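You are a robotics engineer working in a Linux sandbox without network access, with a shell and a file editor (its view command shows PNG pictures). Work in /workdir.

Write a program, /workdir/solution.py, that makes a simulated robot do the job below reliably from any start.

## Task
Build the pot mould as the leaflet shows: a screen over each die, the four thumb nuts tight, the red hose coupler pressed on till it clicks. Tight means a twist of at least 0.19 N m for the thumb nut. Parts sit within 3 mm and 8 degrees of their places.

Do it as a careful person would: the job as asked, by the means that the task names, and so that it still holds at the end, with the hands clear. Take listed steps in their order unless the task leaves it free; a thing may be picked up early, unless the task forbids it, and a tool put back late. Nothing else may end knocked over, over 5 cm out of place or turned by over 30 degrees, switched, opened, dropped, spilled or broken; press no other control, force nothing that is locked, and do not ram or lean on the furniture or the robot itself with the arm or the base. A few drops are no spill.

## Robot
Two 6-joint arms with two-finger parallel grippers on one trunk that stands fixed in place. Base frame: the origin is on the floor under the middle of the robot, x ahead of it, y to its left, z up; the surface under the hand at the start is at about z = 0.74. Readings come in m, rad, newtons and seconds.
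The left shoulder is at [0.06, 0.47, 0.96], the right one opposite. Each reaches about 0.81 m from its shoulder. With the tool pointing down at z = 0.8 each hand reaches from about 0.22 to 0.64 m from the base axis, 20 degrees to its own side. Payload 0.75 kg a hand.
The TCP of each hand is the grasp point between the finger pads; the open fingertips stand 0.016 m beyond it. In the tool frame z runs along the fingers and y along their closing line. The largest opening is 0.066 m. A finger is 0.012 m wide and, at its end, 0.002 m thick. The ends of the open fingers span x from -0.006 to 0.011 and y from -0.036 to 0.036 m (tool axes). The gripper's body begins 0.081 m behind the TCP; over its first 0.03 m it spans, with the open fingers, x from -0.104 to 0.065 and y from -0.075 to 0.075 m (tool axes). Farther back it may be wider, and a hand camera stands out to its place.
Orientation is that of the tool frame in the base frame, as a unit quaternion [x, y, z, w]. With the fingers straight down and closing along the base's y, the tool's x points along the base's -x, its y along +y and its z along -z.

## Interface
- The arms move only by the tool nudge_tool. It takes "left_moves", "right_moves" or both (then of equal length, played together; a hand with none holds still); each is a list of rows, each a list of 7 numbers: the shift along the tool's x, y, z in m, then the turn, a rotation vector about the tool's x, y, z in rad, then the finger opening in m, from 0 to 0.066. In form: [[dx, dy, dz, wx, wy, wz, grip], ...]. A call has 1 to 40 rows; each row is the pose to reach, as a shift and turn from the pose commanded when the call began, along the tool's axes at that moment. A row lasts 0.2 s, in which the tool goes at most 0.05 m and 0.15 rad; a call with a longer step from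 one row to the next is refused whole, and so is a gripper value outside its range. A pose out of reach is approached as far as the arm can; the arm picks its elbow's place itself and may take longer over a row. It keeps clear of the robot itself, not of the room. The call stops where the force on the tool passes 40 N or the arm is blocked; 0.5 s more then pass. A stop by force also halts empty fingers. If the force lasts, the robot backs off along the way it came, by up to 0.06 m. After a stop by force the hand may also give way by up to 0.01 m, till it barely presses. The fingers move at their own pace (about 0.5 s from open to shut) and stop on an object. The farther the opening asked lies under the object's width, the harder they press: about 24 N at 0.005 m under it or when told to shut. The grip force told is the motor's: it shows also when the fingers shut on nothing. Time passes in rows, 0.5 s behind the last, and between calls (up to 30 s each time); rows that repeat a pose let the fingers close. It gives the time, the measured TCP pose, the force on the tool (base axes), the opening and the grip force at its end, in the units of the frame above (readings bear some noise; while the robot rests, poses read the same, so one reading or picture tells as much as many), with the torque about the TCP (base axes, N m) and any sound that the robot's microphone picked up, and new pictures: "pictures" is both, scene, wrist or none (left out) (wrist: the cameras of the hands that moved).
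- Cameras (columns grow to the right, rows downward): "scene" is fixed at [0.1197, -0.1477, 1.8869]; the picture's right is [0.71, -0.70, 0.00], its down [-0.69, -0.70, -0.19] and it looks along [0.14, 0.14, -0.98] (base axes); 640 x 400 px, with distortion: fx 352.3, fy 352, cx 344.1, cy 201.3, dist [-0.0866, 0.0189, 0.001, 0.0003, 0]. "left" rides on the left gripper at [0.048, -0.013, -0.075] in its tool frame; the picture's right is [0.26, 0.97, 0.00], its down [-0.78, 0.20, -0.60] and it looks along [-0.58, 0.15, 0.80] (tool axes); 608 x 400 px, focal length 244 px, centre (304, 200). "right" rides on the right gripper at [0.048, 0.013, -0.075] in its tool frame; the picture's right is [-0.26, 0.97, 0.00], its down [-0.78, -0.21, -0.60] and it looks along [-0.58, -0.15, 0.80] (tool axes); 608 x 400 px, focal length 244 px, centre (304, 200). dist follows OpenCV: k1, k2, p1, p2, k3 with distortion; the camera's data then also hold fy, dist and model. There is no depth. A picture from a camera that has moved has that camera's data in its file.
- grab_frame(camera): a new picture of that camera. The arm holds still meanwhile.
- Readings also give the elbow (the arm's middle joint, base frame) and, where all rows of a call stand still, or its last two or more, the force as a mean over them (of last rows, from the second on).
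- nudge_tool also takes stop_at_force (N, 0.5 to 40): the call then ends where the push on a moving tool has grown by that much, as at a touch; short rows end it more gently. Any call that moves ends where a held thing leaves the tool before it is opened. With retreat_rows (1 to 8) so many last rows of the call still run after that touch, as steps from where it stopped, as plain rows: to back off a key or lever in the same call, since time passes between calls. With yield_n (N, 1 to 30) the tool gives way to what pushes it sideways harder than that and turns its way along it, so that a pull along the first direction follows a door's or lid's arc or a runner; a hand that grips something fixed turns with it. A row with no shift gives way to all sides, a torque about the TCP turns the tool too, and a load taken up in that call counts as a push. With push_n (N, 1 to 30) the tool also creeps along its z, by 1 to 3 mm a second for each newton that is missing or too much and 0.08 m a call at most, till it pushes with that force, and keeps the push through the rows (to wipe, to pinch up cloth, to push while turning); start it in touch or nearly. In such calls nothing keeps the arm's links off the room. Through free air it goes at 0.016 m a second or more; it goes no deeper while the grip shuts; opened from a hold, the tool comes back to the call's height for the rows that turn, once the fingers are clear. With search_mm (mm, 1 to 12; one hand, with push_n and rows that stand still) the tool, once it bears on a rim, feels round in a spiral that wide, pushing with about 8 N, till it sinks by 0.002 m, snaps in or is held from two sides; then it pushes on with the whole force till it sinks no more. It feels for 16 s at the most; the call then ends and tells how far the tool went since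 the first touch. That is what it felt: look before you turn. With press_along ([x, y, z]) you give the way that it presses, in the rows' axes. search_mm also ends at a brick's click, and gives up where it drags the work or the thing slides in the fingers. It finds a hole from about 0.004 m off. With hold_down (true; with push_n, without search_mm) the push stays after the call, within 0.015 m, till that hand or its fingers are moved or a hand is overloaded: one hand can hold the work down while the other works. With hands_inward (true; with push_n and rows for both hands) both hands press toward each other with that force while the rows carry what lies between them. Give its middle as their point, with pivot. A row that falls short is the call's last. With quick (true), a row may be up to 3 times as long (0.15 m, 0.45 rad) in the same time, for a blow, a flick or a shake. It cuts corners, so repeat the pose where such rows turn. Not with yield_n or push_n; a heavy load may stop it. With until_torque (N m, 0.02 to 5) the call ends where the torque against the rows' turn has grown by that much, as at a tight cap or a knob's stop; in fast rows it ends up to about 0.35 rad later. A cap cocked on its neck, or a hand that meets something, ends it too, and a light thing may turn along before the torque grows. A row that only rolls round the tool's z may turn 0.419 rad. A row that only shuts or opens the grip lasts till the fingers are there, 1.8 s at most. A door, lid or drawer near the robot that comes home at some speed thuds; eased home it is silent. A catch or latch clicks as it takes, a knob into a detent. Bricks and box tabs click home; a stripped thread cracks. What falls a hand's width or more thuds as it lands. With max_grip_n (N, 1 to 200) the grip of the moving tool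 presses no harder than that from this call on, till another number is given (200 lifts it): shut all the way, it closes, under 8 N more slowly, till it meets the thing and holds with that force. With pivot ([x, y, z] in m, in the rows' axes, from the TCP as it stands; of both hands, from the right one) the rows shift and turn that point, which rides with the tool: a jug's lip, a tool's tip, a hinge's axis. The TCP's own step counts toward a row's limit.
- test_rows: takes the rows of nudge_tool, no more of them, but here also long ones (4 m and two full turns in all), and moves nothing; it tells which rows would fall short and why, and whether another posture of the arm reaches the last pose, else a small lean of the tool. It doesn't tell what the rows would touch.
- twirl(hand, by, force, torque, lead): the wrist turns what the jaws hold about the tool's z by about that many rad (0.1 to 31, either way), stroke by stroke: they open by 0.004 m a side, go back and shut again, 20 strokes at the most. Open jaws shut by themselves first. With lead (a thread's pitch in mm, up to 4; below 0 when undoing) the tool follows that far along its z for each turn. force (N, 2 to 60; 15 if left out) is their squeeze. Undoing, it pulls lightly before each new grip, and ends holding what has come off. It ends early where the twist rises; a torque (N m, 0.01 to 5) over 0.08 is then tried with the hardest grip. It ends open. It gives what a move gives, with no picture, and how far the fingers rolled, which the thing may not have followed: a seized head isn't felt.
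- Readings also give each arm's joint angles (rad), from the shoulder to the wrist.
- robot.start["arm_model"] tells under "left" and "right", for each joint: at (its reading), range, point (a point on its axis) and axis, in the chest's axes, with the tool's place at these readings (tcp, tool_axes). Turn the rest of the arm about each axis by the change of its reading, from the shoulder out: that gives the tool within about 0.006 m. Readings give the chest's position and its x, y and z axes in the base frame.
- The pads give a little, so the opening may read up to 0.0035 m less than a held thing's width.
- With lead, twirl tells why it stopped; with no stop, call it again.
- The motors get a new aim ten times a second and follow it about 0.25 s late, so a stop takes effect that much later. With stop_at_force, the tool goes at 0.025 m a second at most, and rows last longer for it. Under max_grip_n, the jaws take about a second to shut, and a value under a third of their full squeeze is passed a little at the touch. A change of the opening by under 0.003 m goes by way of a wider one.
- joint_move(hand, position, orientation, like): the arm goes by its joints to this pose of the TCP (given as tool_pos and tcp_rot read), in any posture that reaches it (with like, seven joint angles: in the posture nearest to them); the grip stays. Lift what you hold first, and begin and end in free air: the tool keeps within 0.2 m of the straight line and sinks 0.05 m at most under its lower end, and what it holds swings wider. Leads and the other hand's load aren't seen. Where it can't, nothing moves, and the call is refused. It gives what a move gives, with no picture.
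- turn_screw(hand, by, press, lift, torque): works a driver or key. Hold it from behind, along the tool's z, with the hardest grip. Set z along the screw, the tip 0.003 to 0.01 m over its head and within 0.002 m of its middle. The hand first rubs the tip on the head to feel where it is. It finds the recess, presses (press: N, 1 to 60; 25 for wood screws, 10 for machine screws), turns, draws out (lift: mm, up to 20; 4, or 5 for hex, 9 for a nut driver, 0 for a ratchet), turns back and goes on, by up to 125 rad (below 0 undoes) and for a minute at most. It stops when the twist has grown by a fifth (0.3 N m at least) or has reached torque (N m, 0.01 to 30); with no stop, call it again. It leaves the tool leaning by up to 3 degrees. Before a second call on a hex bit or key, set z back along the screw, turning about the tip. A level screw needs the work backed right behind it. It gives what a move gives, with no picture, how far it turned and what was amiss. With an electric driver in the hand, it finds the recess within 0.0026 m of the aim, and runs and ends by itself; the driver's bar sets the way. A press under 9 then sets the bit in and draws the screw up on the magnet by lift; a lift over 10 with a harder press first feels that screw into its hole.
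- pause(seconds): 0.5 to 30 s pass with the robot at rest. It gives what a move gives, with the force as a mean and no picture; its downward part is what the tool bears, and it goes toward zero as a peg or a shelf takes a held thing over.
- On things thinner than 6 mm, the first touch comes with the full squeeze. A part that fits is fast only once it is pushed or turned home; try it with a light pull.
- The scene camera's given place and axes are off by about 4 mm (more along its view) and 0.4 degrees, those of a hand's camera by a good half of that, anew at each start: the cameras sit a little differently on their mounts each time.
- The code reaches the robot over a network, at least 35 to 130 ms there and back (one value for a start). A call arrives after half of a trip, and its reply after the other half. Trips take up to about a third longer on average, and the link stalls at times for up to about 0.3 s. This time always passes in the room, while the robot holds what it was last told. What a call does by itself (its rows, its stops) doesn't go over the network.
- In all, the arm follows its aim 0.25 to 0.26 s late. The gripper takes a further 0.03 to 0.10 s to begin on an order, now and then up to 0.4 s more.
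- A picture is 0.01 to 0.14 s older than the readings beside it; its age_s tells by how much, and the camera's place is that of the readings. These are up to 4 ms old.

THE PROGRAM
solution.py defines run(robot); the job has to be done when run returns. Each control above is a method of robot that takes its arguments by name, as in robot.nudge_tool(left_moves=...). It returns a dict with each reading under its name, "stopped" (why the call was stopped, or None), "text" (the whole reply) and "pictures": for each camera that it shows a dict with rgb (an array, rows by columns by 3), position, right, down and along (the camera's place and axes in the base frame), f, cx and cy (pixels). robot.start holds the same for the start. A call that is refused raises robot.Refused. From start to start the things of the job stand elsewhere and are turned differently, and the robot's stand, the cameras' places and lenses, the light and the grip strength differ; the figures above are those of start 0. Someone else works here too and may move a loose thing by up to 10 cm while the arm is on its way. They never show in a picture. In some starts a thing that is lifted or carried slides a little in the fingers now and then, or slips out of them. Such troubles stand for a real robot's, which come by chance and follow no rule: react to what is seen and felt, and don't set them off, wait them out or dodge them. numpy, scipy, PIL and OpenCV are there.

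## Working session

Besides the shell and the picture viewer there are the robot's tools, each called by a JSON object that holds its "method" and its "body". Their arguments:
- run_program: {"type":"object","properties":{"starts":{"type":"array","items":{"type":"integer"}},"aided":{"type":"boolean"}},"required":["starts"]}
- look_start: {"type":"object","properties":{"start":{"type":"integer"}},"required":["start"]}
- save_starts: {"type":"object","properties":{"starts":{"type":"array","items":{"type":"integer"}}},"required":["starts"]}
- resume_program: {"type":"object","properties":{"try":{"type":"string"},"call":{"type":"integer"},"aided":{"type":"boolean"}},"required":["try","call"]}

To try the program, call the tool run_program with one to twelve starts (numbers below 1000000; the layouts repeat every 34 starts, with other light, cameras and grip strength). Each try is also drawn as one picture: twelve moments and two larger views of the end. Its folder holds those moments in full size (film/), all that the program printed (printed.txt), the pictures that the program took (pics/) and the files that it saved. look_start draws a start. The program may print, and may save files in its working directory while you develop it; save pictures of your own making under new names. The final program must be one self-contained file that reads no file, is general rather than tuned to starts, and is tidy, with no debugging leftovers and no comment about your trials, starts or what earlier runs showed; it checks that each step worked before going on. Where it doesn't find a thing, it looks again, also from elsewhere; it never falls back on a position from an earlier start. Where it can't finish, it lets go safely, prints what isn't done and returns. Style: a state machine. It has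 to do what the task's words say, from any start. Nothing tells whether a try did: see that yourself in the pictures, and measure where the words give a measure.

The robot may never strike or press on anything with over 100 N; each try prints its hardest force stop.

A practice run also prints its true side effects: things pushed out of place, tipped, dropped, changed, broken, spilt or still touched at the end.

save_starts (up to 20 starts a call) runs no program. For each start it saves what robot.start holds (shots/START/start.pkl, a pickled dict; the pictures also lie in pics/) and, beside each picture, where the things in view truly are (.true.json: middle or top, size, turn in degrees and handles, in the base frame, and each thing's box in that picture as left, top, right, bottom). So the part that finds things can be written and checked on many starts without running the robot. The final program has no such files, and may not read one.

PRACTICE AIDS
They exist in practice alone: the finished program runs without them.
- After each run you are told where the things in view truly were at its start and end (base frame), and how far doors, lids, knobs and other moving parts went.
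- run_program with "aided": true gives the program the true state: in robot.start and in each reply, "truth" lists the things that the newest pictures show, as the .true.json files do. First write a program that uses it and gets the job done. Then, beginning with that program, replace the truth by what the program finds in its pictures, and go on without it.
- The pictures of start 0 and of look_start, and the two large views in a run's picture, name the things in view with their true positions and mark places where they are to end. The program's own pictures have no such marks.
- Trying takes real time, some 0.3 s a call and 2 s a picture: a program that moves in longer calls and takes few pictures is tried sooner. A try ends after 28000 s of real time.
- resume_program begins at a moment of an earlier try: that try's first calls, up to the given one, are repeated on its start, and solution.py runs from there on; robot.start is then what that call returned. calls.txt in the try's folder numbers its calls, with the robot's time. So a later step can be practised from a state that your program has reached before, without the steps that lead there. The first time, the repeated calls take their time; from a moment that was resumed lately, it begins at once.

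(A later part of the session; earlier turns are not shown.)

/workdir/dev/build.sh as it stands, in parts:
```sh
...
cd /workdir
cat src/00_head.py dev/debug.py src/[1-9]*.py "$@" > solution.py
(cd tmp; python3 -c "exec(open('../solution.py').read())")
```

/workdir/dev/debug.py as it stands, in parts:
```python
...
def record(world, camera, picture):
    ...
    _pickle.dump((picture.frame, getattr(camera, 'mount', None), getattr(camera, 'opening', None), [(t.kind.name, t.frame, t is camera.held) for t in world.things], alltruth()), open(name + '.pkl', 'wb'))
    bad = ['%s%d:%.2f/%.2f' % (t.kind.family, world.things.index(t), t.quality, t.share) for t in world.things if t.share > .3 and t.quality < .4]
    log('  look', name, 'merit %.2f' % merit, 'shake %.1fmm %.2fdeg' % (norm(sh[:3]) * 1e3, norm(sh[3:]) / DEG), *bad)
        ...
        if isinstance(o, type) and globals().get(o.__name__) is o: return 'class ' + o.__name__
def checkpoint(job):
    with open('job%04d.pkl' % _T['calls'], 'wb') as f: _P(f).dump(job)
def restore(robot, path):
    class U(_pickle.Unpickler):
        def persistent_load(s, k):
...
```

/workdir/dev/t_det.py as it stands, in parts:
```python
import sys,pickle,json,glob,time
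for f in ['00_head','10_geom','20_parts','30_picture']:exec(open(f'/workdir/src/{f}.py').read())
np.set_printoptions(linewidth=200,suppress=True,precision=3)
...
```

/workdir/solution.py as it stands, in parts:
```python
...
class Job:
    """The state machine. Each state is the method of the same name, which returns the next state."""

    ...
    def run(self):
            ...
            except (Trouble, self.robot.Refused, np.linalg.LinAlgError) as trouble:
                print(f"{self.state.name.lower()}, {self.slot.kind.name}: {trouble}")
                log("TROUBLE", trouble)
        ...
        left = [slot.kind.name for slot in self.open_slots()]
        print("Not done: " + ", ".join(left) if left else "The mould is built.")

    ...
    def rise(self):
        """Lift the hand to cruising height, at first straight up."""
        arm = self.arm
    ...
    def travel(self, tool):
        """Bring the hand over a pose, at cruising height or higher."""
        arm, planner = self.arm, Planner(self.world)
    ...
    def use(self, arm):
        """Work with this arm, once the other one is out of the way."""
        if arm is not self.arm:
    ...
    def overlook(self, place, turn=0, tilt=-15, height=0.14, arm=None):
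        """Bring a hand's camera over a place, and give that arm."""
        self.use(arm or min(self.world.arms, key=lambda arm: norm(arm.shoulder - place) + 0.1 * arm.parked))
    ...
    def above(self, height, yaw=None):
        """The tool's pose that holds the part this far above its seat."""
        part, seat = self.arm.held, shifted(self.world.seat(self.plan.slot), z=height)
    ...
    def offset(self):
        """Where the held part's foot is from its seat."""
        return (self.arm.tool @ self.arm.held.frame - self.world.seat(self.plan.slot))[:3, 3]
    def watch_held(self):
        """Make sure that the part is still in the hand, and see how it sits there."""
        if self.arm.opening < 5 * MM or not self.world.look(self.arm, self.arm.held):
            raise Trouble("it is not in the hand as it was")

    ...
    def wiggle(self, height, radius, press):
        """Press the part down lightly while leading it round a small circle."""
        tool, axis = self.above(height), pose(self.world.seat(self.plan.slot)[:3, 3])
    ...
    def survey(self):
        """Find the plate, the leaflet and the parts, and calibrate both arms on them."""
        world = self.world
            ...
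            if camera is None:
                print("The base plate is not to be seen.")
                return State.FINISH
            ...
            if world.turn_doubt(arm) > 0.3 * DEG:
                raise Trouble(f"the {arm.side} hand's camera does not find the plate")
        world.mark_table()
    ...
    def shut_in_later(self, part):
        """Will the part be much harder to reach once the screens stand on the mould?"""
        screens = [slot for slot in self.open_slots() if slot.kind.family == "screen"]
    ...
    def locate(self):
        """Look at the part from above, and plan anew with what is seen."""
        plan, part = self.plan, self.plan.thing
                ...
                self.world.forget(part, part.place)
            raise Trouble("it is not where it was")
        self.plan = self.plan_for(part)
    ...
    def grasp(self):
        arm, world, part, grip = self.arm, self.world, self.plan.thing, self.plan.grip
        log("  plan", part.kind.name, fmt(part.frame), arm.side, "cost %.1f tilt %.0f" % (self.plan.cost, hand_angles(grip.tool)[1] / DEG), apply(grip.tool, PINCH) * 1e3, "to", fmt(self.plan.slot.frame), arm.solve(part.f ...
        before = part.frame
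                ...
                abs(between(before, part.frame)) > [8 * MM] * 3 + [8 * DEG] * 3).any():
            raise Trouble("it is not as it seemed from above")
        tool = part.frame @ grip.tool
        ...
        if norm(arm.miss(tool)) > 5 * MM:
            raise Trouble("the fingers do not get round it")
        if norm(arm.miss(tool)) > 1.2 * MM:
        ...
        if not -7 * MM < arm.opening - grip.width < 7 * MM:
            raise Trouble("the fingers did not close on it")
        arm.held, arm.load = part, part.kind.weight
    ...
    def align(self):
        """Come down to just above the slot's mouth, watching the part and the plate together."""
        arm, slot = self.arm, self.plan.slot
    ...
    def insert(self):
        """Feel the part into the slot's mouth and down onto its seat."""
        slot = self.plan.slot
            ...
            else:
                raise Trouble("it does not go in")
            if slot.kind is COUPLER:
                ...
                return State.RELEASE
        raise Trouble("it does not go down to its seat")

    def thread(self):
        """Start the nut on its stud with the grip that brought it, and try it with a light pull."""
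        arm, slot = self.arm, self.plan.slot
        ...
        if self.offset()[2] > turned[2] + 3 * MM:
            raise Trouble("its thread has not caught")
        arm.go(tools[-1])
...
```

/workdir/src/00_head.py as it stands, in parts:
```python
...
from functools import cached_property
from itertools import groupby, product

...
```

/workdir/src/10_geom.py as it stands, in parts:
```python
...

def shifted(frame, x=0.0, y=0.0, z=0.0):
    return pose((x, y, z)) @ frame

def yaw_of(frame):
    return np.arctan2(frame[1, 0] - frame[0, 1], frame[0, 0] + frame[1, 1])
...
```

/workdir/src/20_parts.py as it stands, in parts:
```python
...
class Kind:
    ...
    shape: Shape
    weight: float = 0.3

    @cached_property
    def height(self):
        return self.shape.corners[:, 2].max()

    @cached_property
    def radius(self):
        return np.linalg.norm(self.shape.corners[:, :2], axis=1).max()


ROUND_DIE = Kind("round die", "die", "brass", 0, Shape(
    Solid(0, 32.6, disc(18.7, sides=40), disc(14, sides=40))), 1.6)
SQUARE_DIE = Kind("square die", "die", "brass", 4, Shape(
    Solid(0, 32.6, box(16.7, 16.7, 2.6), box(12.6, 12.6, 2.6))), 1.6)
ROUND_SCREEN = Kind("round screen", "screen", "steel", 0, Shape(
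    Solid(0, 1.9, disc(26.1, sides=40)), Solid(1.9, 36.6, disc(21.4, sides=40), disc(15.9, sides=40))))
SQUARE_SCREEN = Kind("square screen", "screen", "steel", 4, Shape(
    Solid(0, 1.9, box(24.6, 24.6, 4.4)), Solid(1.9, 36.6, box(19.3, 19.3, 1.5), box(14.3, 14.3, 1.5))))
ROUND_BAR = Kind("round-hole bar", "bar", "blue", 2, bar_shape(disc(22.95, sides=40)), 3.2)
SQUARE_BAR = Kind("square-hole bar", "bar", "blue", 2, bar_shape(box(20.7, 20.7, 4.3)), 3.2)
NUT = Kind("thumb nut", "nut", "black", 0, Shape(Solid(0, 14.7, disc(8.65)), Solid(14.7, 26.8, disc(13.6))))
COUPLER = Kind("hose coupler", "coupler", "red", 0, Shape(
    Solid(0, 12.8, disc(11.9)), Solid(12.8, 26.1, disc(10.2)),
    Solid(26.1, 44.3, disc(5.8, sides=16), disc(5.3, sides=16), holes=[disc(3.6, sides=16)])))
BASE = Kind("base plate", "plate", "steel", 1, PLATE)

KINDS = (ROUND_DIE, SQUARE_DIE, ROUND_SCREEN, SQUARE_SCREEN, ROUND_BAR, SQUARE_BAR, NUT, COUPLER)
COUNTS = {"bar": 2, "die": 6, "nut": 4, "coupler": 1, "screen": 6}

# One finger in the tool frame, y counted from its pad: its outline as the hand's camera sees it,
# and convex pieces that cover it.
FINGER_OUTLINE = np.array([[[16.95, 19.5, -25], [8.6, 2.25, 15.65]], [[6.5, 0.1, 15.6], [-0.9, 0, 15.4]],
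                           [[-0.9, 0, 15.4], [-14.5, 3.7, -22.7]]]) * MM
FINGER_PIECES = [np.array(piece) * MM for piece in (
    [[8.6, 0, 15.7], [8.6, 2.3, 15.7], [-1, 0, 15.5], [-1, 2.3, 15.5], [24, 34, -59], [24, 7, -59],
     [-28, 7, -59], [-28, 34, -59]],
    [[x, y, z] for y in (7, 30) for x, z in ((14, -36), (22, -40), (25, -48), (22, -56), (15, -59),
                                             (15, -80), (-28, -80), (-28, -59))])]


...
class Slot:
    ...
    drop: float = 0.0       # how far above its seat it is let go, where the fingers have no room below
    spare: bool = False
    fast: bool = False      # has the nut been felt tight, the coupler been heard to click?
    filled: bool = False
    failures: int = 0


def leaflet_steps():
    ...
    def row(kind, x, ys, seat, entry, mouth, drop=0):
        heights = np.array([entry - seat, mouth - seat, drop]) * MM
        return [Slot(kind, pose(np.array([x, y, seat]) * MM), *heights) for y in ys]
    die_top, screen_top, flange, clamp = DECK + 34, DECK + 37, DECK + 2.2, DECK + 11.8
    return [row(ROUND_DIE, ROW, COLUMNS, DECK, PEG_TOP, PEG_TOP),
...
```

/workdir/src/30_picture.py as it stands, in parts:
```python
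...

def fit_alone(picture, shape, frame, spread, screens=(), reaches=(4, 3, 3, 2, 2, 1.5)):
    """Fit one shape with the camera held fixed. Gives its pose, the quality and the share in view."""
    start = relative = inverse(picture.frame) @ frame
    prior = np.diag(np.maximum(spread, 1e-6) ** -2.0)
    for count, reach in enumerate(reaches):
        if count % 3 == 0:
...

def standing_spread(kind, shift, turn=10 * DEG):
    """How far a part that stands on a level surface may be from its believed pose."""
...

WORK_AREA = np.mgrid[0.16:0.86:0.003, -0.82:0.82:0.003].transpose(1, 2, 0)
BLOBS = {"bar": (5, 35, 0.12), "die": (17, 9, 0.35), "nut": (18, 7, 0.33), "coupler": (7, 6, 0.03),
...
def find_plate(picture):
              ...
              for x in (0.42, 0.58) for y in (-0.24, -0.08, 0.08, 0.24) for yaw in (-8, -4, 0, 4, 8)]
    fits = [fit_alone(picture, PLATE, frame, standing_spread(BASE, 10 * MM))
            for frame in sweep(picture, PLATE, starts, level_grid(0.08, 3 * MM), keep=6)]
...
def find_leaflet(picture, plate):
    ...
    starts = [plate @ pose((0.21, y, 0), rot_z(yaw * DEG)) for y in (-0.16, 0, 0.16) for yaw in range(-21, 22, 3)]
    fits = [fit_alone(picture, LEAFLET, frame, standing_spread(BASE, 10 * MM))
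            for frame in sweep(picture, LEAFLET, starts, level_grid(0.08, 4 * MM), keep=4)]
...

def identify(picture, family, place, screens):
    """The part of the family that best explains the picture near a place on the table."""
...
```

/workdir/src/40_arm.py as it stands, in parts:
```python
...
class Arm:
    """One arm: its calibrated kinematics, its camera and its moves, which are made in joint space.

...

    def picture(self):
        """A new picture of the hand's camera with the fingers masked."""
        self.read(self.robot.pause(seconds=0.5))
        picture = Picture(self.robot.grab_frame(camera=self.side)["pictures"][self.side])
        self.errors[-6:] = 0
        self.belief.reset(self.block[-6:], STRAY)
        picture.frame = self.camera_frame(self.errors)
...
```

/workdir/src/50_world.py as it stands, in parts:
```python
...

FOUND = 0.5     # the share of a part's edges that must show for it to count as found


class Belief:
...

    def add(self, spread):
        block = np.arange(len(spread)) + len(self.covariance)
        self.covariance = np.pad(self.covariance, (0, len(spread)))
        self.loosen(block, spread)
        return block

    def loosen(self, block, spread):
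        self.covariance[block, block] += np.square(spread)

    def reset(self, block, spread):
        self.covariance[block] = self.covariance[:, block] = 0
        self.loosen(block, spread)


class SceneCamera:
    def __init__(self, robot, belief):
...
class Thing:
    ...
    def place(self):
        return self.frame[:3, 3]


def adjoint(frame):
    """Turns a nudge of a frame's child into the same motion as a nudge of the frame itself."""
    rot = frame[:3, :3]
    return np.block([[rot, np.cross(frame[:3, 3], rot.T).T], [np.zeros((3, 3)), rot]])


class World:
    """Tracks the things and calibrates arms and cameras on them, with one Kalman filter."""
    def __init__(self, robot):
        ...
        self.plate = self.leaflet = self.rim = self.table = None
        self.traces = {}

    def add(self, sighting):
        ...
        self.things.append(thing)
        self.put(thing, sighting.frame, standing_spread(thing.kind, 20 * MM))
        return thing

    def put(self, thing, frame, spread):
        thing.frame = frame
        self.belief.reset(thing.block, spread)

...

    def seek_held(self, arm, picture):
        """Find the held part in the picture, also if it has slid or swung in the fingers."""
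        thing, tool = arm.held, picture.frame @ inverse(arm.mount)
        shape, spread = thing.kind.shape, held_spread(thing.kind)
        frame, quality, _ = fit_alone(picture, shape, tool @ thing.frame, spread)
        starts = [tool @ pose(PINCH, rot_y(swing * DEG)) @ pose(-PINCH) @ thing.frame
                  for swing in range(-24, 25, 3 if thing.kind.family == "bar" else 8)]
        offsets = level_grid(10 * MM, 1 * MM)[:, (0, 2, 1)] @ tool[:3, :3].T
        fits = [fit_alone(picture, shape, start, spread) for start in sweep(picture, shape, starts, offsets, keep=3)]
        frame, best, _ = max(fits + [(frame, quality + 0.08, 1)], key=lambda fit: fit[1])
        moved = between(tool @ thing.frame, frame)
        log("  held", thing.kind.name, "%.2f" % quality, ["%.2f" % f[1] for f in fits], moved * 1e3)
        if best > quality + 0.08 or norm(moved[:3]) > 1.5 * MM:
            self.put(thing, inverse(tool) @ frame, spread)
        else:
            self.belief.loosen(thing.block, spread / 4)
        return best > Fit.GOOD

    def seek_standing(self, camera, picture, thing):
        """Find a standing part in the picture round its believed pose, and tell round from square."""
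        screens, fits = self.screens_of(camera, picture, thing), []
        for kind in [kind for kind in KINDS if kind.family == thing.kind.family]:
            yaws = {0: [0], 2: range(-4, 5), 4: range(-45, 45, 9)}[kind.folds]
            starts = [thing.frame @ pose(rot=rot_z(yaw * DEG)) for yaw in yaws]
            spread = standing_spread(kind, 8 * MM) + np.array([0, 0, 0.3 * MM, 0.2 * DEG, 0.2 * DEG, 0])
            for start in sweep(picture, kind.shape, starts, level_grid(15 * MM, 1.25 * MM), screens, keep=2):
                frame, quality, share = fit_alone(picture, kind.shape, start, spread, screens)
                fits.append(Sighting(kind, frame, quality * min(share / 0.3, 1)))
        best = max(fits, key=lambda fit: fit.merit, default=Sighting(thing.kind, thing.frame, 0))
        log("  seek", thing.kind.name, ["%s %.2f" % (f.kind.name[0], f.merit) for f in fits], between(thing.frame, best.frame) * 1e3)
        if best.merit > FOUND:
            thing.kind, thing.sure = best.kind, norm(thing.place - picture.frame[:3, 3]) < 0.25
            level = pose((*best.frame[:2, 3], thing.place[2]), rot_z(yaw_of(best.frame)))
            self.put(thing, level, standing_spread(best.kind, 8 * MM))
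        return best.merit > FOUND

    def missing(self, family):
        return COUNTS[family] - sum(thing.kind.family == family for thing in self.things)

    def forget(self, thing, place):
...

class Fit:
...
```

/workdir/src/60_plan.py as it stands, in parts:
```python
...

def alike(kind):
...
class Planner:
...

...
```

```bash
cd /workdir && cat > tmp/e2.py <<'EOF'
from ed import *
G,P,C,W,N,J=['src/'+f+'.py' for f in ('10_geom','20_parts','30_picture','50_world','60_plan','90_job')]
# ---- geometry
cut(W,"def adjoint(frame):","class World:","")
sub(G,"def shifted(frame",'''def adjoint(frame):
    """Turns a nudge of a frame's child into the same motion as a nudge of the frame itself."""
    rot = frame[:3, :3]
    return np.block([[rot, np.cross(frame[:3, 3], rot.T).T], [np.zeros((3, 3)), rot]])


def shifted(frame''')
sub(G,"def yaw_of(frame):",'''def turned(frame, pivot, rot):
    return pose(pivot, rot) @ pose(-pivot) @ frame


def yaw_of(frame):''')
# ---- parts
cut(P,"    weight: float = 0.3\n","KINDS = (",'''    weight: float = 0.3
    sides: tuple = ()   # the leans, in degrees, at which it can lie on its side

    @cached_property
    def height(self):
        return self.shape.corners[:, 2].max()

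    @cached_property
    def radius(self):
        return np.linalg.norm(self.shape.corners[:, :2], axis=1).max()

    def middle(self, frame):
        return apply(frame, self.height / 2 * UP)

    def resting(self, place, rot):
        """The part's pose when it is turned so and rests on a level surface with its middle over a place."""
        frame = pose(rot=rot)
        return pose(place - np.r_[self.middle(frame)[:2], apply(frame, self.shape.corners)[:, 2].min()], rot)

    def rests(self, place, toppled):
        """The poses in which the part may be found at a place."""
        yaws = {0: [0], 2: range(0, 180, 4), 4: range(0, 90, 10)}[self.folds]
        ways = list(product(yaws, [0]))
        if toppled and self.sides:
            ways += [*product(yaws, [180]), *product(range(0, 360, 12), self.sides)]
        return [self.resting(place, rot_z(yaw * DEG) @ rot_y(lean * DEG)) for yaw, lean in ways]


ROUND_DIE = Kind("round die", "die", "brass", 0, Shape(
    Solid(0, 32.6, disc(18.7, sides=40), disc(14, sides=40))), 1.6, (98,))
SQUARE_DIE = Kind("square die", "die", "brass", 4, Shape(
    Solid(0, 32.6, box(16.7, 16.7, 2.6), box(12.6, 12.6, 2.6))), 1.6, (97,))
ROUND_SCREEN = Kind("round screen", "screen", "steel", 0, Shape(
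    Solid(0, 1.9, disc(26.1, sides=40), holes=[disc(20, sides=40)]),
    Solid(1.9, 36.6, disc(21.4, sides=40), disc(15.9, sides=40))), sides=(106,))
SQUARE_SCREEN = Kind("square screen", "screen", "steel", 4, Shape(
    Solid(0, 1.9, box(24.6, 24.6, 4.4), holes=[box(18, 18, 1.5)]),
    Solid(1.9, 36.6, box(19.3, 19.3, 1.5), box(14.3, 14.3, 1.5))), sides=(106,))
ROUND_BAR = Kind("round-hole bar", "bar", "blue", 2, bar_shape(disc(22.95, sides=40)), 3.2)
SQUARE_BAR = Kind("square-hole bar", "bar", "blue", 2, bar_shape(box(20.7, 20.7, 4.3)), 3.2)
NUT = Kind("thumb nut", "nut", "black", 0, Shape(
    Solid(0, 14.7, disc(8.65)), Solid(14.7, 26.8, disc(13.6))), sides=(90, 72))
COUPLER = Kind("hose coupler", "coupler", "red", 0, Shape(
    Solid(0, 12.8, disc(11.9)), Solid(12.8, 26.1, disc(10.2)),
    Solid(26.1, 44.3, disc(5.8, sides=16), disc(5.3, sides=16), holes=[disc(3.6, sides=16)])), sides=(97,))
BASE = Kind("base plate", "plate", "steel", 1, PLATE)

''')
sub(P,'''    fast: bool = False      # has the nut been felt tight, the coupler been heard to click?
    filled: bool = False
    failures: int = 0
''','''    filled: bool = False
    tries: int = 0
''')
sub(P,"    spare: bool = False\n","    fastenings: int = 0     # how often the part is still to be felt tight or heard to click\n    spare: bool = False\n")
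sub(P,'''        return [Slot(kind, pose(np.array([x, y, seat]) * MM), *heights) for y in ys]''','''        fastenings = {NUT: 2, COUPLER: 1}.get(kind, 0)
        return [Slot(kind, pose(np.array([x, y, seat]) * MM), *heights, fastenings) for y in ys]''')
sub(P,"DECK + 2.2, DECK + 11.8","DECK + 2.3, DECK + 12.3")
# ---- pictures
sub(C,"def fit_alone(picture, shape, frame, spread, screens=()","def fit_alone(picture, shape, frame, covariance, screens=()")
sub(C,"    prior = np.diag(np.maximum(spread, 1e-6) ** -2.0)\n","    prior = np.linalg.inv(covariance + 1e-12 * np.eye(6))\n")
cut(C,"def standing_spread(","# -----",'''def freedom(kind, frame, pivot, spread):
    """The covariance of a nudge of a part that may shift, and turn about a pivot, in its parent's axes."""
    root = adjoint(inverse(frame) @ pose(pivot)) * spread
    root[5] *= kind.folds > 0
    return root @ root.T


def resting_freedom(kind, frame, shift, turn=10 * DEG):
    """For a part on a level surface. One that is not upright may rest a little unevenly."""
    uneven = np.array([1.5 * MM, 3 * DEG, 3 * DEG]) * (lean_of(frame) > 2 * DEG)
    return freedom(kind, frame, kind.middle(frame), np.r_[shift, shift, uneven, turn])


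def held_freedom(kind, frame):
    """For a part between the fingers; `frame` is in the tool's."""
    return freedom(kind, frame, PINCH, np.r_[1.5 * MM, 0.4 * MM, 1.5 * MM, 1 * DEG, 2.5 * DEG, 1 * DEG])


''')
sub(C,"PLATE, frame, standing_spread(BASE, 10 * MM))","PLATE, frame, resting_freedom(BASE, frame, 10 * MM))")
sub(C,"LEAFLET, frame, standing_spread(BASE, 10 * MM))","LEAFLET, frame, resting_freedom(BASE, frame, 10 * MM))")
cut(C,"def identify(",None,'''def identify(picture, family, place, screens, toppled):
    """The part of the family that best explains the picture near a place on the table."""
    pixel = norm(place - picture.frame[:3, 3]) / picture.focal[0]
    offsets = level_grid(0.1, 4 * MM) if family == "bar" else level_grid(16 * MM, min(3 * pixel, 2 * MM))
    best = Sighting(None, None, 0.0)
    for kind in KINDS:
        if kind.family == family:
            starts = kind.rests(place, toppled)
            for start in sweep(picture, kind.shape, starts, offsets, screens * (family != "bar"), 2 + 4 * toppled):
                frame, quality, share = fit_alone(
                    picture, kind.shape, start, resting_freedom(kind, start, 5 * MM), screens)
                merit = quality * min(share / 0.6, 1) * colour_merit(picture, kind, frame) * likelihood(frame)
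                if merit > best.merit:
                    best = Sighting(kind, frame, merit)
    return best


def likelihood(frame):
    """A toppled pose is fitted more freely, so it has to fit better than an upright one."""
    return 0.92 if lean_of(frame) > TOPPLED else 1.0


''')
sub(C,'WORK_AREA = np.mgrid','TOPPLED = 25 * DEG\nWORK_AREA = np.mgrid')
# ---- world
cut(W,"    def add(self, spread):","class SceneCamera",'''    def add(self, spread):
        block = np.arange(len(spread)) + len(self.covariance)
        self.covariance = np.pad(self.covariance, (0, len(spread)))
        self.loosen(block, np.diag(np.square(spread)))
        return block

    def loosen(self, block, covariance):
        self.covariance[np.ix_(block, block)] += covariance

    def reset(self, block, covariance):
        self.covariance[block] = self.covariance[:, block] = 0
        self.loosen(block, covariance)


''')
sub('src/40_arm.py',"self.belief.reset(self.block[-6:], STRAY)","self.belief.reset(self.block[-6:], np.diag(STRAY ** 2))")
sub(W,'''        return self.frame[:3, 3]

''','''        return self.frame[:3, 3]

    @property
    def middle(self):
        return self.kind.middle(self.frame)

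''')
sub(W,"        self.traces = {}\n","        self.traces = {}        # for each family, where a part of it was last lost\n")
sub(W,"standing_spread(thing.kind, 20 * MM))","resting_freedom(thing.kind, sighting.frame, 20 * MM))")
sub(W,'''    def put(self, thing, frame, spread):
        thing.frame = frame
        self.belief.reset(thing.block, spread)''','''    def put(self, thing, frame, covariance):
        thing.frame = frame
        self.belief.reset(thing.block, covariance)''')
cut(W,"    def seek_held(","class Fit:",'''    def seek_held(self, arm, picture):
        """Find the held part in the picture, also if it has slid, swung or twisted in the fingers."""
        thing, tool = arm.held, picture.frame @ inverse(arm.mount)
        shape, covariance = thing.kind.shape, held_freedom(thing.kind, thing.frame)
        frame, quality, _ = fit_alone(picture, shape, tool @ thing.frame, covariance)
        starts = [tool @ turned(thing.frame, PINCH, rot_y(swing * DEG))
                  for swing in range(-24, 25, 3 if thing.kind.family == "bar" else 8)]
        if thing.kind.folds == 4 and abs(thing.frame[1, :2]).min() > 0.1:
            starts += [tool @ thing.frame @ pose(rot=rot_z(twist * DEG)) for twist in range(-45, 45, 3)]
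        offsets = level_grid(10 * MM, 1 * MM)[:, (0, 2, 1)] @ tool[:3, :3].T
        fits = [fit_alone(picture, shape, start, held_freedom(thing.kind, inverse(tool) @ start))
                for start in sweep(picture, shape, starts, offsets, keep=3)]
        frame, best, _ = max(fits + [(frame, quality + 0.08, 1)], key=lambda fit: fit[1])
        moved = between(tool @ thing.frame, frame)
        log("  held", thing.kind.name, "%.2f" % quality, ["%.2f" % f[1] for f in fits], moved * 1e3)
        if best <= Fit.GOOD:
            return False
        if best > quality + 0.08 or norm(moved[:3]) > 1.5 * MM:
            self.put(thing, inverse(tool) @ frame, held_freedom(thing.kind, inverse(tool) @ frame))
        else:
            self.belief.loosen(thing.block, covariance / 16)
        return True

    def seek_standing(self, camera, picture, thing):
        """Find a loose part in the picture round its believed pose, and tell round from square."""
        screens, fits = self.screens_of(camera, picture, thing), []
        ground = np.r_[thing.middle[:2], apply(thing.frame, thing.kind.shape.corners)[:, 2].min()]
        for kind in [kind for kind in KINDS if kind.family == thing.kind.family]:
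            yaws = range(-4, 5) if kind.folds == 2 else range(-45, 45, 9) if kind.folds else [0]
            starts = [turned(thing.frame, thing.middle, rot_z(yaw * DEG)) for yaw in yaws]
            if lean_of(thing.frame) > TOPPLED or kind.sides and kind.family in self.traces and not thing.sure:
                starts += kind.rests(ground, toppled=True)
            offsets, keep = level_grid(15 * MM, 1.25 * MM), 2 + len(starts) // 12
            for start in sweep(picture, kind.shape, starts, offsets, screens, keep):
                frame, quality, share = fit_alone(
                    picture, kind.shape, start, resting_freedom(kind, start, 8 * MM), screens)
                fits.append(Sighting(kind, frame, quality * min(share / 0.3, 1) * likelihood(frame)))
        best = max(fits, key=lambda fit: fit.merit, default=Sighting(thing.kind, thing.frame, 0))
        log("  seek", thing.kind.name, ["%s%.0f %.2f" % (f.kind.name[0], lean_of(f.frame) / DEG, f.merit) for f in fits], (best.kind.middle(best.frame) - thing.middle) * 1e3)
        if best.merit < least_merit(best.kind.family):
            return False
        thing.kind, thing.sure = best.kind, norm(thing.place - picture.frame[:3, 3]) < NEAR
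        self.put(thing, best.frame, resting_freedom(best.kind, best.frame, 8 * MM))
        return True

    def lacking(self):
        """The families of which not all parts are known."""
        return [family for family, count in COUNTS.items()
                if sum(thing.kind.family == family for thing in self.things) < count]

    def forget(self, thing, place):
        """Give up a part that is not where it was believed to be; `place` is where to look first."""
        log("FORGET", thing.kind.name, place)
        self.things.remove(thing)
        self.traces[thing.kind.family] = place

    def review(self, camera, picture):
        """Check the loose parts nearby whose kind is not sure or that did not show. True if any was found."""
        found = False
        for thing in self.loose():
            poor = thing.quality < Fit.GOOD
            near = norm(thing.place - picture.frame[:3, 3]) < NEAR + 0.08 * poor
            if near and thing.share > 0.6 and (poor or not thing.sure):
                if self.seek_standing(camera, picture, thing):
                    found = True
                elif thing.quality < 0.3:
                    self.forget(thing, thing.middle)
        return found

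    def sightings(self, camera, picture, family):
        """What may be parts of the family among the unknown things on the table, the likeliest first."""
        view = self.in_view(camera, picture)
        for thing, relative in view.items():
            for solid in thing.kind.shape.solids:
                picture.cover(picture.known, apply(relative, solid.corners), rim=1)
        found = [identify(picture, family, spot, self.screens(view), family in self.traces)
                 for spot in colour_spots(picture, family)[:5 if family in self.traces else None]
                 if camera is self.scene or norm(spot - picture.frame[:3, 3]) < 0.5]
        return sorted((sighting for sighting in found if sighting.kind), key=lambda sighting: -sighting.merit)

    def discover(self, camera, picture):
        """Add the missing parts that the picture shows. True if there are any."""
        count = len(self.things)
        for family in self.lacking():
            least = 0.36 if camera is self.scene else least_merit(family)
            for sighting in self.sightings(camera, picture, family):
                gap = min(norm(sighting.kind.middle(sighting.frame) - thing.middle) for thing in self.standing())
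                log("sighted", sighting.kind.name, fmt(sighting.frame), "%.2f" % sighting.merit) if sighting.merit > 0.25 else None
                if sighting.merit > least and gap > (0.05 if family == "bar" else 0.022) and family in self.lacking():
                    self.add(sighting)
        return len(self.things) > count

    def look(self, camera, thing=None):
        """Take a picture and learn from it. With a thing: search for it, and tell if it was found."""
        picture = camera.picture()
        found = thing is not None and (self.seek_held(camera, picture) if thing is camera.held
                                       else self.seek_standing(camera, picture, thing))
        if thing in self.loose() and not found:
            self.forget(thing, thing.middle)
        self.update(camera, picture)
        if camera is self.scene or self.turn_doubt(camera) < 0.3 * DEG:
            reviewed = camera is not self.scene and self.review(camera, picture)
            if self.discover(camera, picture) or reviewed:
                self.update(camera, picture)
        record(self, camera, picture)
        return found and thing in self.things


''')
sub(W,"FOUND = 0.5     # the share of a part's edges that must show for it to count as found\n",'''NEAR = 0.27     # from how far a hand's camera tells the kinds apart for sure


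def least_merit(family):
    """How well a part must fit to count as found. Steel stands out little from the table."""
    return 0.43 if family in ("screen", "coupler") else 0.5
''')
# ---- planner
sub(N,"def alike(kind):",'''def toppled_grips(top, foot):
    """From the side of its top or of its foot, each with a height on the part's axis and its width there."""
    return [Grip(hand_pose(height * MM * UP, 0, sign * tilt * DEG) @ pose(3 * MM * UP), width * MM, 0.0)
            for (height, width), tilts in ((top, range(42, 100, 6)), (foot, range(102, 163, 6)))
            for sign, tilt in product((1, -1), tilts)]


TOPPLED_GRIPS = {ROUND_DIE: toppled_grips((18, 32.5), (11, 34.5)),
                 SQUARE_DIE: toppled_grips((18, 29.5), (11, 31.5)),
                 ROUND_SCREEN: toppled_grips((23, 36.5), (1, 52.2)),
                 SQUARE_SCREEN: toppled_grips((23, 33.5), (1, 49.2)),
                 NUT: toppled_grips((21, 27.2), (5, 17.3)),
                 COUPLER: toppled_grips((21, 20.4), (7, 23.8))}


def alike(kind):''')
sub(N,"points[np.hypot(*(points - thing.place).T[:2]) < thing.kind.radius + 0.03]","points[np.hypot(*(points - thing.middle).T[:2]) < thing.kind.radius + 0.03]")
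sub(N,'''        """The cost of a pose's nearness to the ends of the arm's range."""
''','''        """The cost of a pose's nearness to the ends of the arm's range. The fingers must point down, side by side."""
        if tool[2, 2] > -0.5 or abs(tool[2, 1]) > 0.14:
            return np.inf
''')
sub(N,"        for arm, grip in product(arms, GRIPS[kind]):","        for arm, grip in product(arms, TOPPLED_GRIPS.get(kind, []) if lean_of(frame) > TOPPLED else GRIPS[kind]):")
cut(N,"    def resting_slot(self, arm):","    def relay(",'''    def resting(self, arm, tool, width, spares, limit=np.inf):
        """A plan to put down a part that is held so: upright, nearly so, or on its side with its top to the arm."""
        kind, options = self.part.kind, [(0.0, slot) for slot in spares]
        spots = list(dict.fromkeys(tuple(self.world.seat(slot)[:3, 3]) for slot in spares))[:3 * bool(kind.sides)]
        for spot, tilt, yaw in product(np.array(spots), range(-54, 55, 6), range(0, 360, 30)):
            rot = (hand_pose(spot, yaw * DEG, tilt * DEG) @ inverse(tool))[:3, :3]
            lean, outward = lean_of(rot) / DEG, rot[:, 2] @ rot_z(arm.heading(spot))[:, 0]
            if lean < 17 or abs(lean - kind.sides[0]) < 17 and outward < 0.1:
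                slot = Slot(kind, inverse(self.world.plate.frame) @ kind.resting(spot, rot), spare=True)
                options.append((min(0.5 + (lean / 12) ** 2, 10 + ((lean - kind.sides[0]) / 12) ** 2), slot))
        best = Plan(limit)
        for cost, slot in sorted(options, key=lambda option: option[0]):
            if cost < best.cost:
                best = cheapest([best, Plan(cost + self.setting(arm, tool, width, slot)[0], slot=slot)])
        return best

    def resting_slot(self, arm):
        """A free spot where the arm can put down what it holds."""
        spares = self.spare_slots(self.part.kind, [arm], arm.tool[:3, 3], 12)
        slot = self.resting(arm, inverse(self.part.frame), arm.opening, spares).slot
        if not slot:
            raise Trouble("there is no place to put it down")
        return slot

    def righting(self):
        """A plan that stands a toppled part up, or lays it down so that this is easier."""
        spares = {arm: self.spare_slots(self.part.kind, [arm], self.part.place, 3) for arm in self.world.arms}
        best = Plan()
        for plan in sorted(self.own_takings, key=lambda plan: plan.grip.tool[2, 2]):
            if plan.cost < best.cost:
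                rest = self.resting(plan.arm, plan.grip.tool, plan.grip.width, spares[plan.arm], best.cost - plan.cost)
                if rest.slot:
                    best = replace(plan, cost=plan.cost + rest.cost, slot=rest.slot)
        return best

''')
sub(N,'''stays on the table."""
''','''stays on the table."""
        if lean_of(self.part.frame) > TOPPLED:
            return self.righting()
''')
EOF
PYTHONPATH=dev python3 tmp/e2.py && cat > src/90_job.py <<'EOF'
# ---------------------------------------------------------------------------------------------
# The job
# ---------------------------------------------------------------------------------------------

THREAD = 1.25 * MM / (2 * np.pi)    # how far a nut sinks per rad
TIGHT = 0.21                        # twist above that of a running nut, in N m
SNUG = 0.8 * MM                     # a nut waits this far above the bar, which it would otherwise tip
NUT_HEAD = 19.5 * MM                # how far above its foot a nut is gripped
NUT_OPENING = 40 * MM
MOST_TRIES = 24                     # for one slot


class State(Enum):
    SURVEY = auto()
    CHOOSE = auto()
    SEARCH = auto()
    RECHECK = auto()
    LOCATE = auto()
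    GRASP = auto()
    CARRY = auto()
    ALIGN = auto()
    INSERT = auto()
    THREAD = auto()
    SCREW = auto()
    TIGHTEN = auto()
    PRESS = auto()
    RELEASE = auto()
    VERIFY = auto()
    RECOVER = auto()
    GIVE_UP = auto()
    FINISH = auto()
    DONE = auto()


class Job:
    """The state machine. Each state is the method of the same name, which returns the next state."""

    def __init__(self, robot):
        self.robot = robot
        self.world = World(robot)
        self.steps = leaflet_steps()
        self.state = State.SURVEY
        self.arm = self.world.arms[0]
        self.slot = self.steps[0][0]    # the slot that is due
        self.plan = Plan()
        self.yaw = 0.0                  # of the hand when it sets the part down
        self.sought = []                # families that were looked for in vain
        self.running_twists = []

    def run(self):
        while self.state is not State.DONE:
            log(self.state.name)
            checkpoint(self)
            try:
                self.state = getattr(self, self.state.name.lower())()
            except (Trouble, self.robot.Refused, np.linalg.LinAlgError) as trouble:
                print(f"{self.state.name.lower()}, {self.slot.kind.name}: {trouble}")
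                log("TROUBLE", trouble)
                self.slot.tries += 1
                after = State.RECOVER if self.slot.tries <= MOST_TRIES else State.GIVE_UP
                self.state = {State.GIVE_UP: State.FINISH, State.FINISH: State.DONE}.get(self.state, after)
        left = [slot.kind.name for slot in self.open_slots()]
        print("Not done: " + ", ".join(left) if left else "The mould is built.")

    def open_slots(self):
        return [slot for step in self.steps for slot in step if not slot.filled or slot.fastenings]

    # Moves in free air

    def rise(self):
        """Lift the hand to cruising height, at first straight up."""
        arm = self.arm
        goal = Planner(self.world).aloft(arm, arm.tool)
        climb = goal[2, 3] - arm.tool[2, 3]
        if climb > 6 * MM:
            arm.go(*[shifted(arm.tool, z=share * min(climb, 0.04)) for share in (0.3, 0.6, 1)], goal, pace=0.4)

    def travel(self, tool):
        """Bring the hand over a pose, at cruising height or higher."""
        arm, planner = self.arm, Planner(self.world)
        self.rise()
        if not arm.synced:
            arm.sync()
        arm.trim, arm.parked = np.zeros(6), False
        arm.go(*planner.route(arm, planner.aloft(arm, tool)), pace=0.7 if arm.held else 1.0)

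    def park(self):
        arm = self.arm
        if not arm.parked:
            self.travel(arm.forward(np.array([arm.sign, -0.45, 1.9, 0, 1.6, 0])))
            arm.parked = True

    def use(self, arm):
        """Work with this arm, once the other one is out of the way."""
        if arm is not self.arm:
            self.park()
            self.arm = arm

    def hover(self, arm, tool, opening):
        """Bring an empty hand over a pose."""
        self.use(arm)
        self.rise()
        arm.grip = opening
        self.travel(tool)

    def overlook(self, place, turn=0, tilt=-15, height=0.14, arm=None):
        """Bring a hand's camera over a place, and give that arm."""
        arm = arm or min(self.world.arms, key=lambda arm: norm(arm.shoulder - place) + 0.1 * arm.parked)
        yaw = arm.heading(place) + turn * DEG
        self.hover(arm, hand_pose(np.r_[place[:2], TABLE + height] - 0.04 * rot_z(yaw)[:, 0], yaw, tilt * DEG), WIDE)
        return arm

    def viewpoints(self, families):
        """Yield cameras: where parts of these families were lost, where they may be, then all over the table."""
        world = self.world
        for family in families:
            for turn in (0, 50, -50) if family in world.traces else ():
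                yield self.overlook(world.traces[family], turn)
            self.park()
            for sighting in world.sightings(world.scene, world.scene.picture(), family)[:3]:
                for turn, tilt in ((0, -15), (50, 10)):
                    yield self.overlook(sighting.frame[:3, 3], turn, tilt, 0.11)
        for sign, (x, y) in product((1, -1), ((0.35, 0.5), (0.6, 0.45), (0.62, 0.12), (0.42, 0.28), (0.3, 0.1))):
            yield self.overlook(np.array([x, sign * y, TABLE]))

    # The held part

    def above(self, height, yaw=None):
        """The tool's pose that holds the part this far above its seat."""
        part, seat = self.arm.held, shifted(self.world.seat(self.plan.slot), z=height)
        turn = (self.yaw if yaw is None else yaw) - hand_angles(seat @ inverse(part.frame))[0]
        if part.kind.folds:
            turn -= wrap(turn, 2 * np.pi / part.kind.folds)
        return seat @ pose(rot=rot_z(turn)) @ inverse(part.frame)

    def offset(self):
        """Where the held part's foot is from its seat."""
        return (self.arm.tool @ self.arm.held.frame - self.world.seat(self.plan.slot))[:3, 3]

    def watch_held(self):
        """Make sure that the part is still in the hand, and see how it sits there."""
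        seen = self.arm.opening > 5 * MM and self.world.look(self.arm, self.arm.held)
        if self.arm.opening <= 5 * MM:
            raise Trouble("it has slipped out of the fingers")
        if not seen and not self.plan.slot.spare:
            raise Trouble("it is not in the hand as it was")

    def bring_over(self):
        """Bring the part over its slot, or over a free spot if it cannot go there as it is held."""
        arm, part = self.arm, self.arm.held
        planner, slot = Planner(self.world, part), self.plan.slot
        cost, tool = planner.setting(arm, inverse(part.frame), arm.opening, slot)
        if cost == np.inf:
            self.plan.slot = slot = planner.resting_slot(arm)
            cost, tool = planner.setting(arm, inverse(part.frame), arm.opening, slot)
        tool = self.world.seat(slot) @ tool
        self.yaw, tilt = hand_angles(tool)
        if part.kind is NUT and not slot.spare:
            stroke = planner.stroke(arm, apply(tool, PINCH), tilt, release_opening(NUT, arm.opening))
            self.yaw = stroke[len(stroke) // 6] if stroke else self.yaw
        log("  carry cost %.1f yaw %.0f tilt %.0f" % (cost, self.yaw / DEG, tilt / DEG), arm.solve(self.above(0)), st(arm))
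        self.travel(self.above(0))

    def wiggle(self, height, radius, press):
        """Press the part down lightly while leading it round a small circle."""
        tool, axis = self.above(height), self.world.seat(self.plan.slot)[:3, 3]
        sway = min(0.7 * radius / self.arm.held.kind.radius, 3 * DEG)
        circle = [pose(radius * rot_z(a)[:, 0]) @ turned(tool, axis, rot_z(sway * np.sin(3 * a)))
                  for a in np.linspace(0, 2.5 * np.pi, 16 if radius else 0)]
        self.arm.go(*circle, tool, pace=0.1, press=press)
        log("  wiggle", radius, self.offset() * 1e3, st(self.arm))

    def let_go(self, frame):
        """Open the fingers a little; the part is believed to come to rest at about `frame`."""
        arm, part = self.arm, self.arm.held
        arm.held, arm.load = None, 0.0
        self.expect(part, frame, 1)
        arm.set_grip(release_opening(part.kind, arm.opening))

    def expect(self, part, frame, doubt):
        spread = doubt * np.repeat([1.5 * MM, 2.5 * DEG], 3)
        self.world.put(part, frame, freedom(part.kind, frame, frame[:3, 3], spread))

    def sits_right(self, part, slot):
        """Did the last picture show the part in the slot? A nut may still be high on its stud."""
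        seen = inverse(self.world.seat(slot)) @ part.frame
        turn = wrap(yaw_of(seen), 2 * np.pi / part.kind.folds) if part.kind.folds else 0
        away = norm(seen[:2 if part.kind is NUT else 3, 3])
        log("  sits", part.kind.name, fmt(seen), "%.2f/%.2f" % (part.quality, part.share), truth(part.place, .01))
        return part.quality > Fit.GOOD and away < 3 * MM and max(abs(turn), lean_of(seen)) < 7 * DEG

    # A nut on its stud

    def reach_nut(self):
        """Bring the hand that can turn the nut best to it. Gives the tilt and the yaws of a stroke."""
        planner, head = Planner(self.world, self.plan.thing), self.nut_head()
        options = [(arm, tilt * DEG, planner.stroke(arm, head - self.nut_height() * UP, tilt * DEG, NUT_OPENING))
                   for arm in self.world.arms for tilt in (18, 26, 34, 42)]
        arm, tilt, yaws = max(options, key=lambda option: min(len(option[2]), 22) * (1 + 0.25 * (option[0] is self.arm)))
        if len(yaws) < 3:
            raise Trouble("no hand has room to turn it")
        if norm(apply(arm.tool, PINCH) - head) > 15 * MM:
            over = hand_pose(head + 20 * MM * UP, yaws[0], tilt)
            self.hover(arm, over, NUT_OPENING)
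            arm.settle(over, 1.5 * MM)
        return tilt, yaws

    def nut_height(self):
        return self.plan.thing.place[2] - self.world.seat(self.plan.slot)[2, 3]

    def nut_head(self):
        return self.world.seat(self.plan.slot)[:3, 3] + (self.nut_height() + NUT_HEAD) * UP

    def watch_nut(self):
        nut = self.plan.thing
        self.world.belief.loosen(nut.block, np.diag([0.2 * MM, 0.2 * MM, 1 * MM, 0, 0, 0]) ** 2)
        self.world.look(self.arm)
        log("  nut", (nut.place - self.world.seat(self.plan.slot)[:3, 3]) * 1e3, "%.2f" % nut.quality, truth(nut.place, .01))
        if nut.quality < 0.25:
            raise Trouble("it is not seen on its stud")

    def grip_nut(self, tilt, yaws):
        """Swing the open fingers back round the nut and shut them. Gives the poses of the stroke."""
        arm, head = self.arm, self.nut_head()
        back = yaws[:1 + np.argmin(abs(wrap(yaws - hand_angles(arm.tool)[0])))][::-1]
        arm.slide(hand_pose(head, back[0], tilt), 0.5)
        arm.go(*[hand_pose(head, yaw, tilt) for yaw in back])
        if norm(arm.miss(hand_pose(head, yaws[0], tilt))) > 1.5 * MM:
            arm.settle(hand_pose(head, yaws[0], tilt), 1.2 * MM, tries=2)
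        arm.set_grip(0)
        if abs(arm.opening - 2 * NUT.radius) > 5 * MM:
            raise Trouble("the fingers did not close on it")
        room = max(self.nut_height(), 0)
        return [hand_pose(head - min(THREAD * (yaws[0] - yaw), room) * UP, yaw, tilt) for yaw in yaws[1:]]

    def twist(self):
        """The twist that the hand puts on the nut, beyond that of a running one."""
        return self.arm.moment[2] - np.median(self.running_twists or [0.1])

    # States

    def survey(self):
        """Find the plate, the leaflet and the parts, and calibrate both arms on them."""
        world = self.world
        for self.arm in world.arms:
            self.park()
        cameras = chain([world.scene], self.viewpoints([]))
        while not world.plate:
            camera = next(cameras, None)
            if camera is None:
                print("The base plate is not to be seen.")
                return State.FINISH
            sighting = find_plate(camera.picture())
            log("plate", sighting.merit)
            if sighting.merit > 0.3:
                world.plate = world.add(sighting)
        world.leaflet = find_leaflet(world.scene.picture(), world.plate.frame)
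        world.look(world.scene)
        for arm in world.arms[::-1]:
            mounted = False
            for turn, tilt, height in ((0, 10, 0.17), (-80, 0, 0.13), (0, 30, 0.12), (80, 0, 0.13), (150, -20, 0.13)):
                self.overlook(world.plate.place, turn, tilt, height, arm)
                mounted = mounted or arm.fit_mount()
                world.look(arm)
            log("calibrated", world.turn_doubt(arm) / DEG, arm.errors * 1e3)
            if world.turn_doubt(arm) > 0.3 * DEG:
                raise Trouble(f"the {arm.side} hand's camera does not find the plate")
        world.mark_table()
        return State.CHOOSE

    def plan_for(self, part):
        due = part.kind is self.slot.kind
        slot = self.slot if due else next((slot for slot in self.open_slots() if slot.kind is part.kind), None)
        plan = Planner(self.world, part).plan(slot, due) if slot else Plan()
        return replace(plan, cost=plan.cost + part.failures)

    def shut_in_later(self, part):
        """Will the part be much harder to reach once the screens stand on the mould?"""
        screens = [slot for slot in self.open_slots() if slot.kind.family == "screen"]
        if not screens or part.kind is self.slot.kind or part.place[0] < self.world.plate.place[0]:
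            return False
        later = cheapest(Planner(self.world, part, screens).own_takings).cost
        return later > 3 and later > cheapest(Planner(self.world, part).own_takings).cost + 1.5

    def urgency(self, slot):
        """Within a step, far slots are filled first; then the nuts are tightened in rounds."""
        reach = min(norm(self.world.seat(slot)[:3, 3] - arm.shoulder) for arm in self.world.arms)
        return not slot.filled, slot.fastenings, reach

    def choose(self):
        """Pick the slot that is due, and the part that gets there best."""
        world, slots = self.world, self.open_slots()
        if not slots:
            return State.FINISH
        self.slot = slot = max((slot for slot in slots if slot.kind is slots[0].kind), key=self.urgency)
        slot.tries += 1
        if slot.tries > MOST_TRIES:
            return State.GIVE_UP
        for part in world.things:
            if part.slot is slot:
                self.plan = Plan(thing=part, slot=slot)
                return State.TIGHTEN if slot.filled else State.VERIFY
        parts = [part for part in world.loose() if part.kind is slot.kind]
        if not parts and slot.kind.family in self.sought:
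            self.sought.remove(slot.kind.family)
        if set(world.lacking()) - set(self.sought):
            return State.SEARCH
        for choice in (filter(self.shut_in_later, world.loose()), parts):
            self.plan = cheapest(map(self.plan_for, choice))
            if self.plan.arm:
                return State.LOCATE
        return State.RECHECK

    def search(self):
        """Look for the parts that are missing."""
        families = [family for family in self.world.lacking() if family not in self.sought]
        for camera in self.viewpoints(families):
            self.world.look(camera)
            if set(families) - set(self.world.lacking()):
                return State.CHOOSE
        self.sought += families
        self.slot.tries += MOST_TRIES // 4
        raise Trouble(f"a {families[0]} is not to be seen")

    def recheck(self):
        """No known part will do for the slot: look closely at the most doubtful one of its family."""
        parts = [part for part in self.world.loose() if part.kind.family == self.slot.kind.family]
        if not parts:
            raise Trouble("none is left")
        part = min(parts, key=lambda part: part.sure + part.failures)
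        part.failures += part.sure
        self.world.look(self.overlook(part.middle, 40 * (part.failures % 3 - 1), 0, 0.11), part)
        return State.CHOOSE

    def locate(self):
        """Look at the part from above, and plan anew with what is seen."""
        plan, part = self.plan, self.plan.thing
        tool = part.frame @ plan.grip.tool
        yaw, tilt = hand_angles(tool)
        self.hover(plan.arm, pose(-0.055 * np.tan(max(tilt, 0)) * rot_z(yaw)[:, 0]) @ tool, WIDE)
        if not self.world.look(self.arm, part):
            raise Trouble("it is not where it was")
        self.plan = self.plan_for(part)
        return State.GRASP if part.kind is plan.slot.kind and self.plan.arm is self.arm else State.CHOOSE

    def grasp(self):
        """Come down on the part, with a last look from near by, shut the fingers and lift it."""
        arm, world, part, grip = self.arm, self.world, self.plan.thing, self.plan.grip
        log("  plan", part.kind.name, fmt(part.frame), arm.side, "cost %.1f tilt %.0f" % (self.plan.cost, hand_angles(part.frame @ grip.tool)[1] / DEG), apply(grip.tool, PINCH) * 1e3, "to", fmt(self.plan.slot.frame), arm.solve(part.frame @ grip.tool))
        before, tool = part.frame, part.frame @ grip.tool
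        top = apply(part.frame, part.kind.shape.corners)[:, 2].max() - apply(tool, PINCH)[2]
        self.hover(arm, tool, grip.opening)
        arm.settle(shifted(tool, z=top + 20 * MM), 2 * MM)
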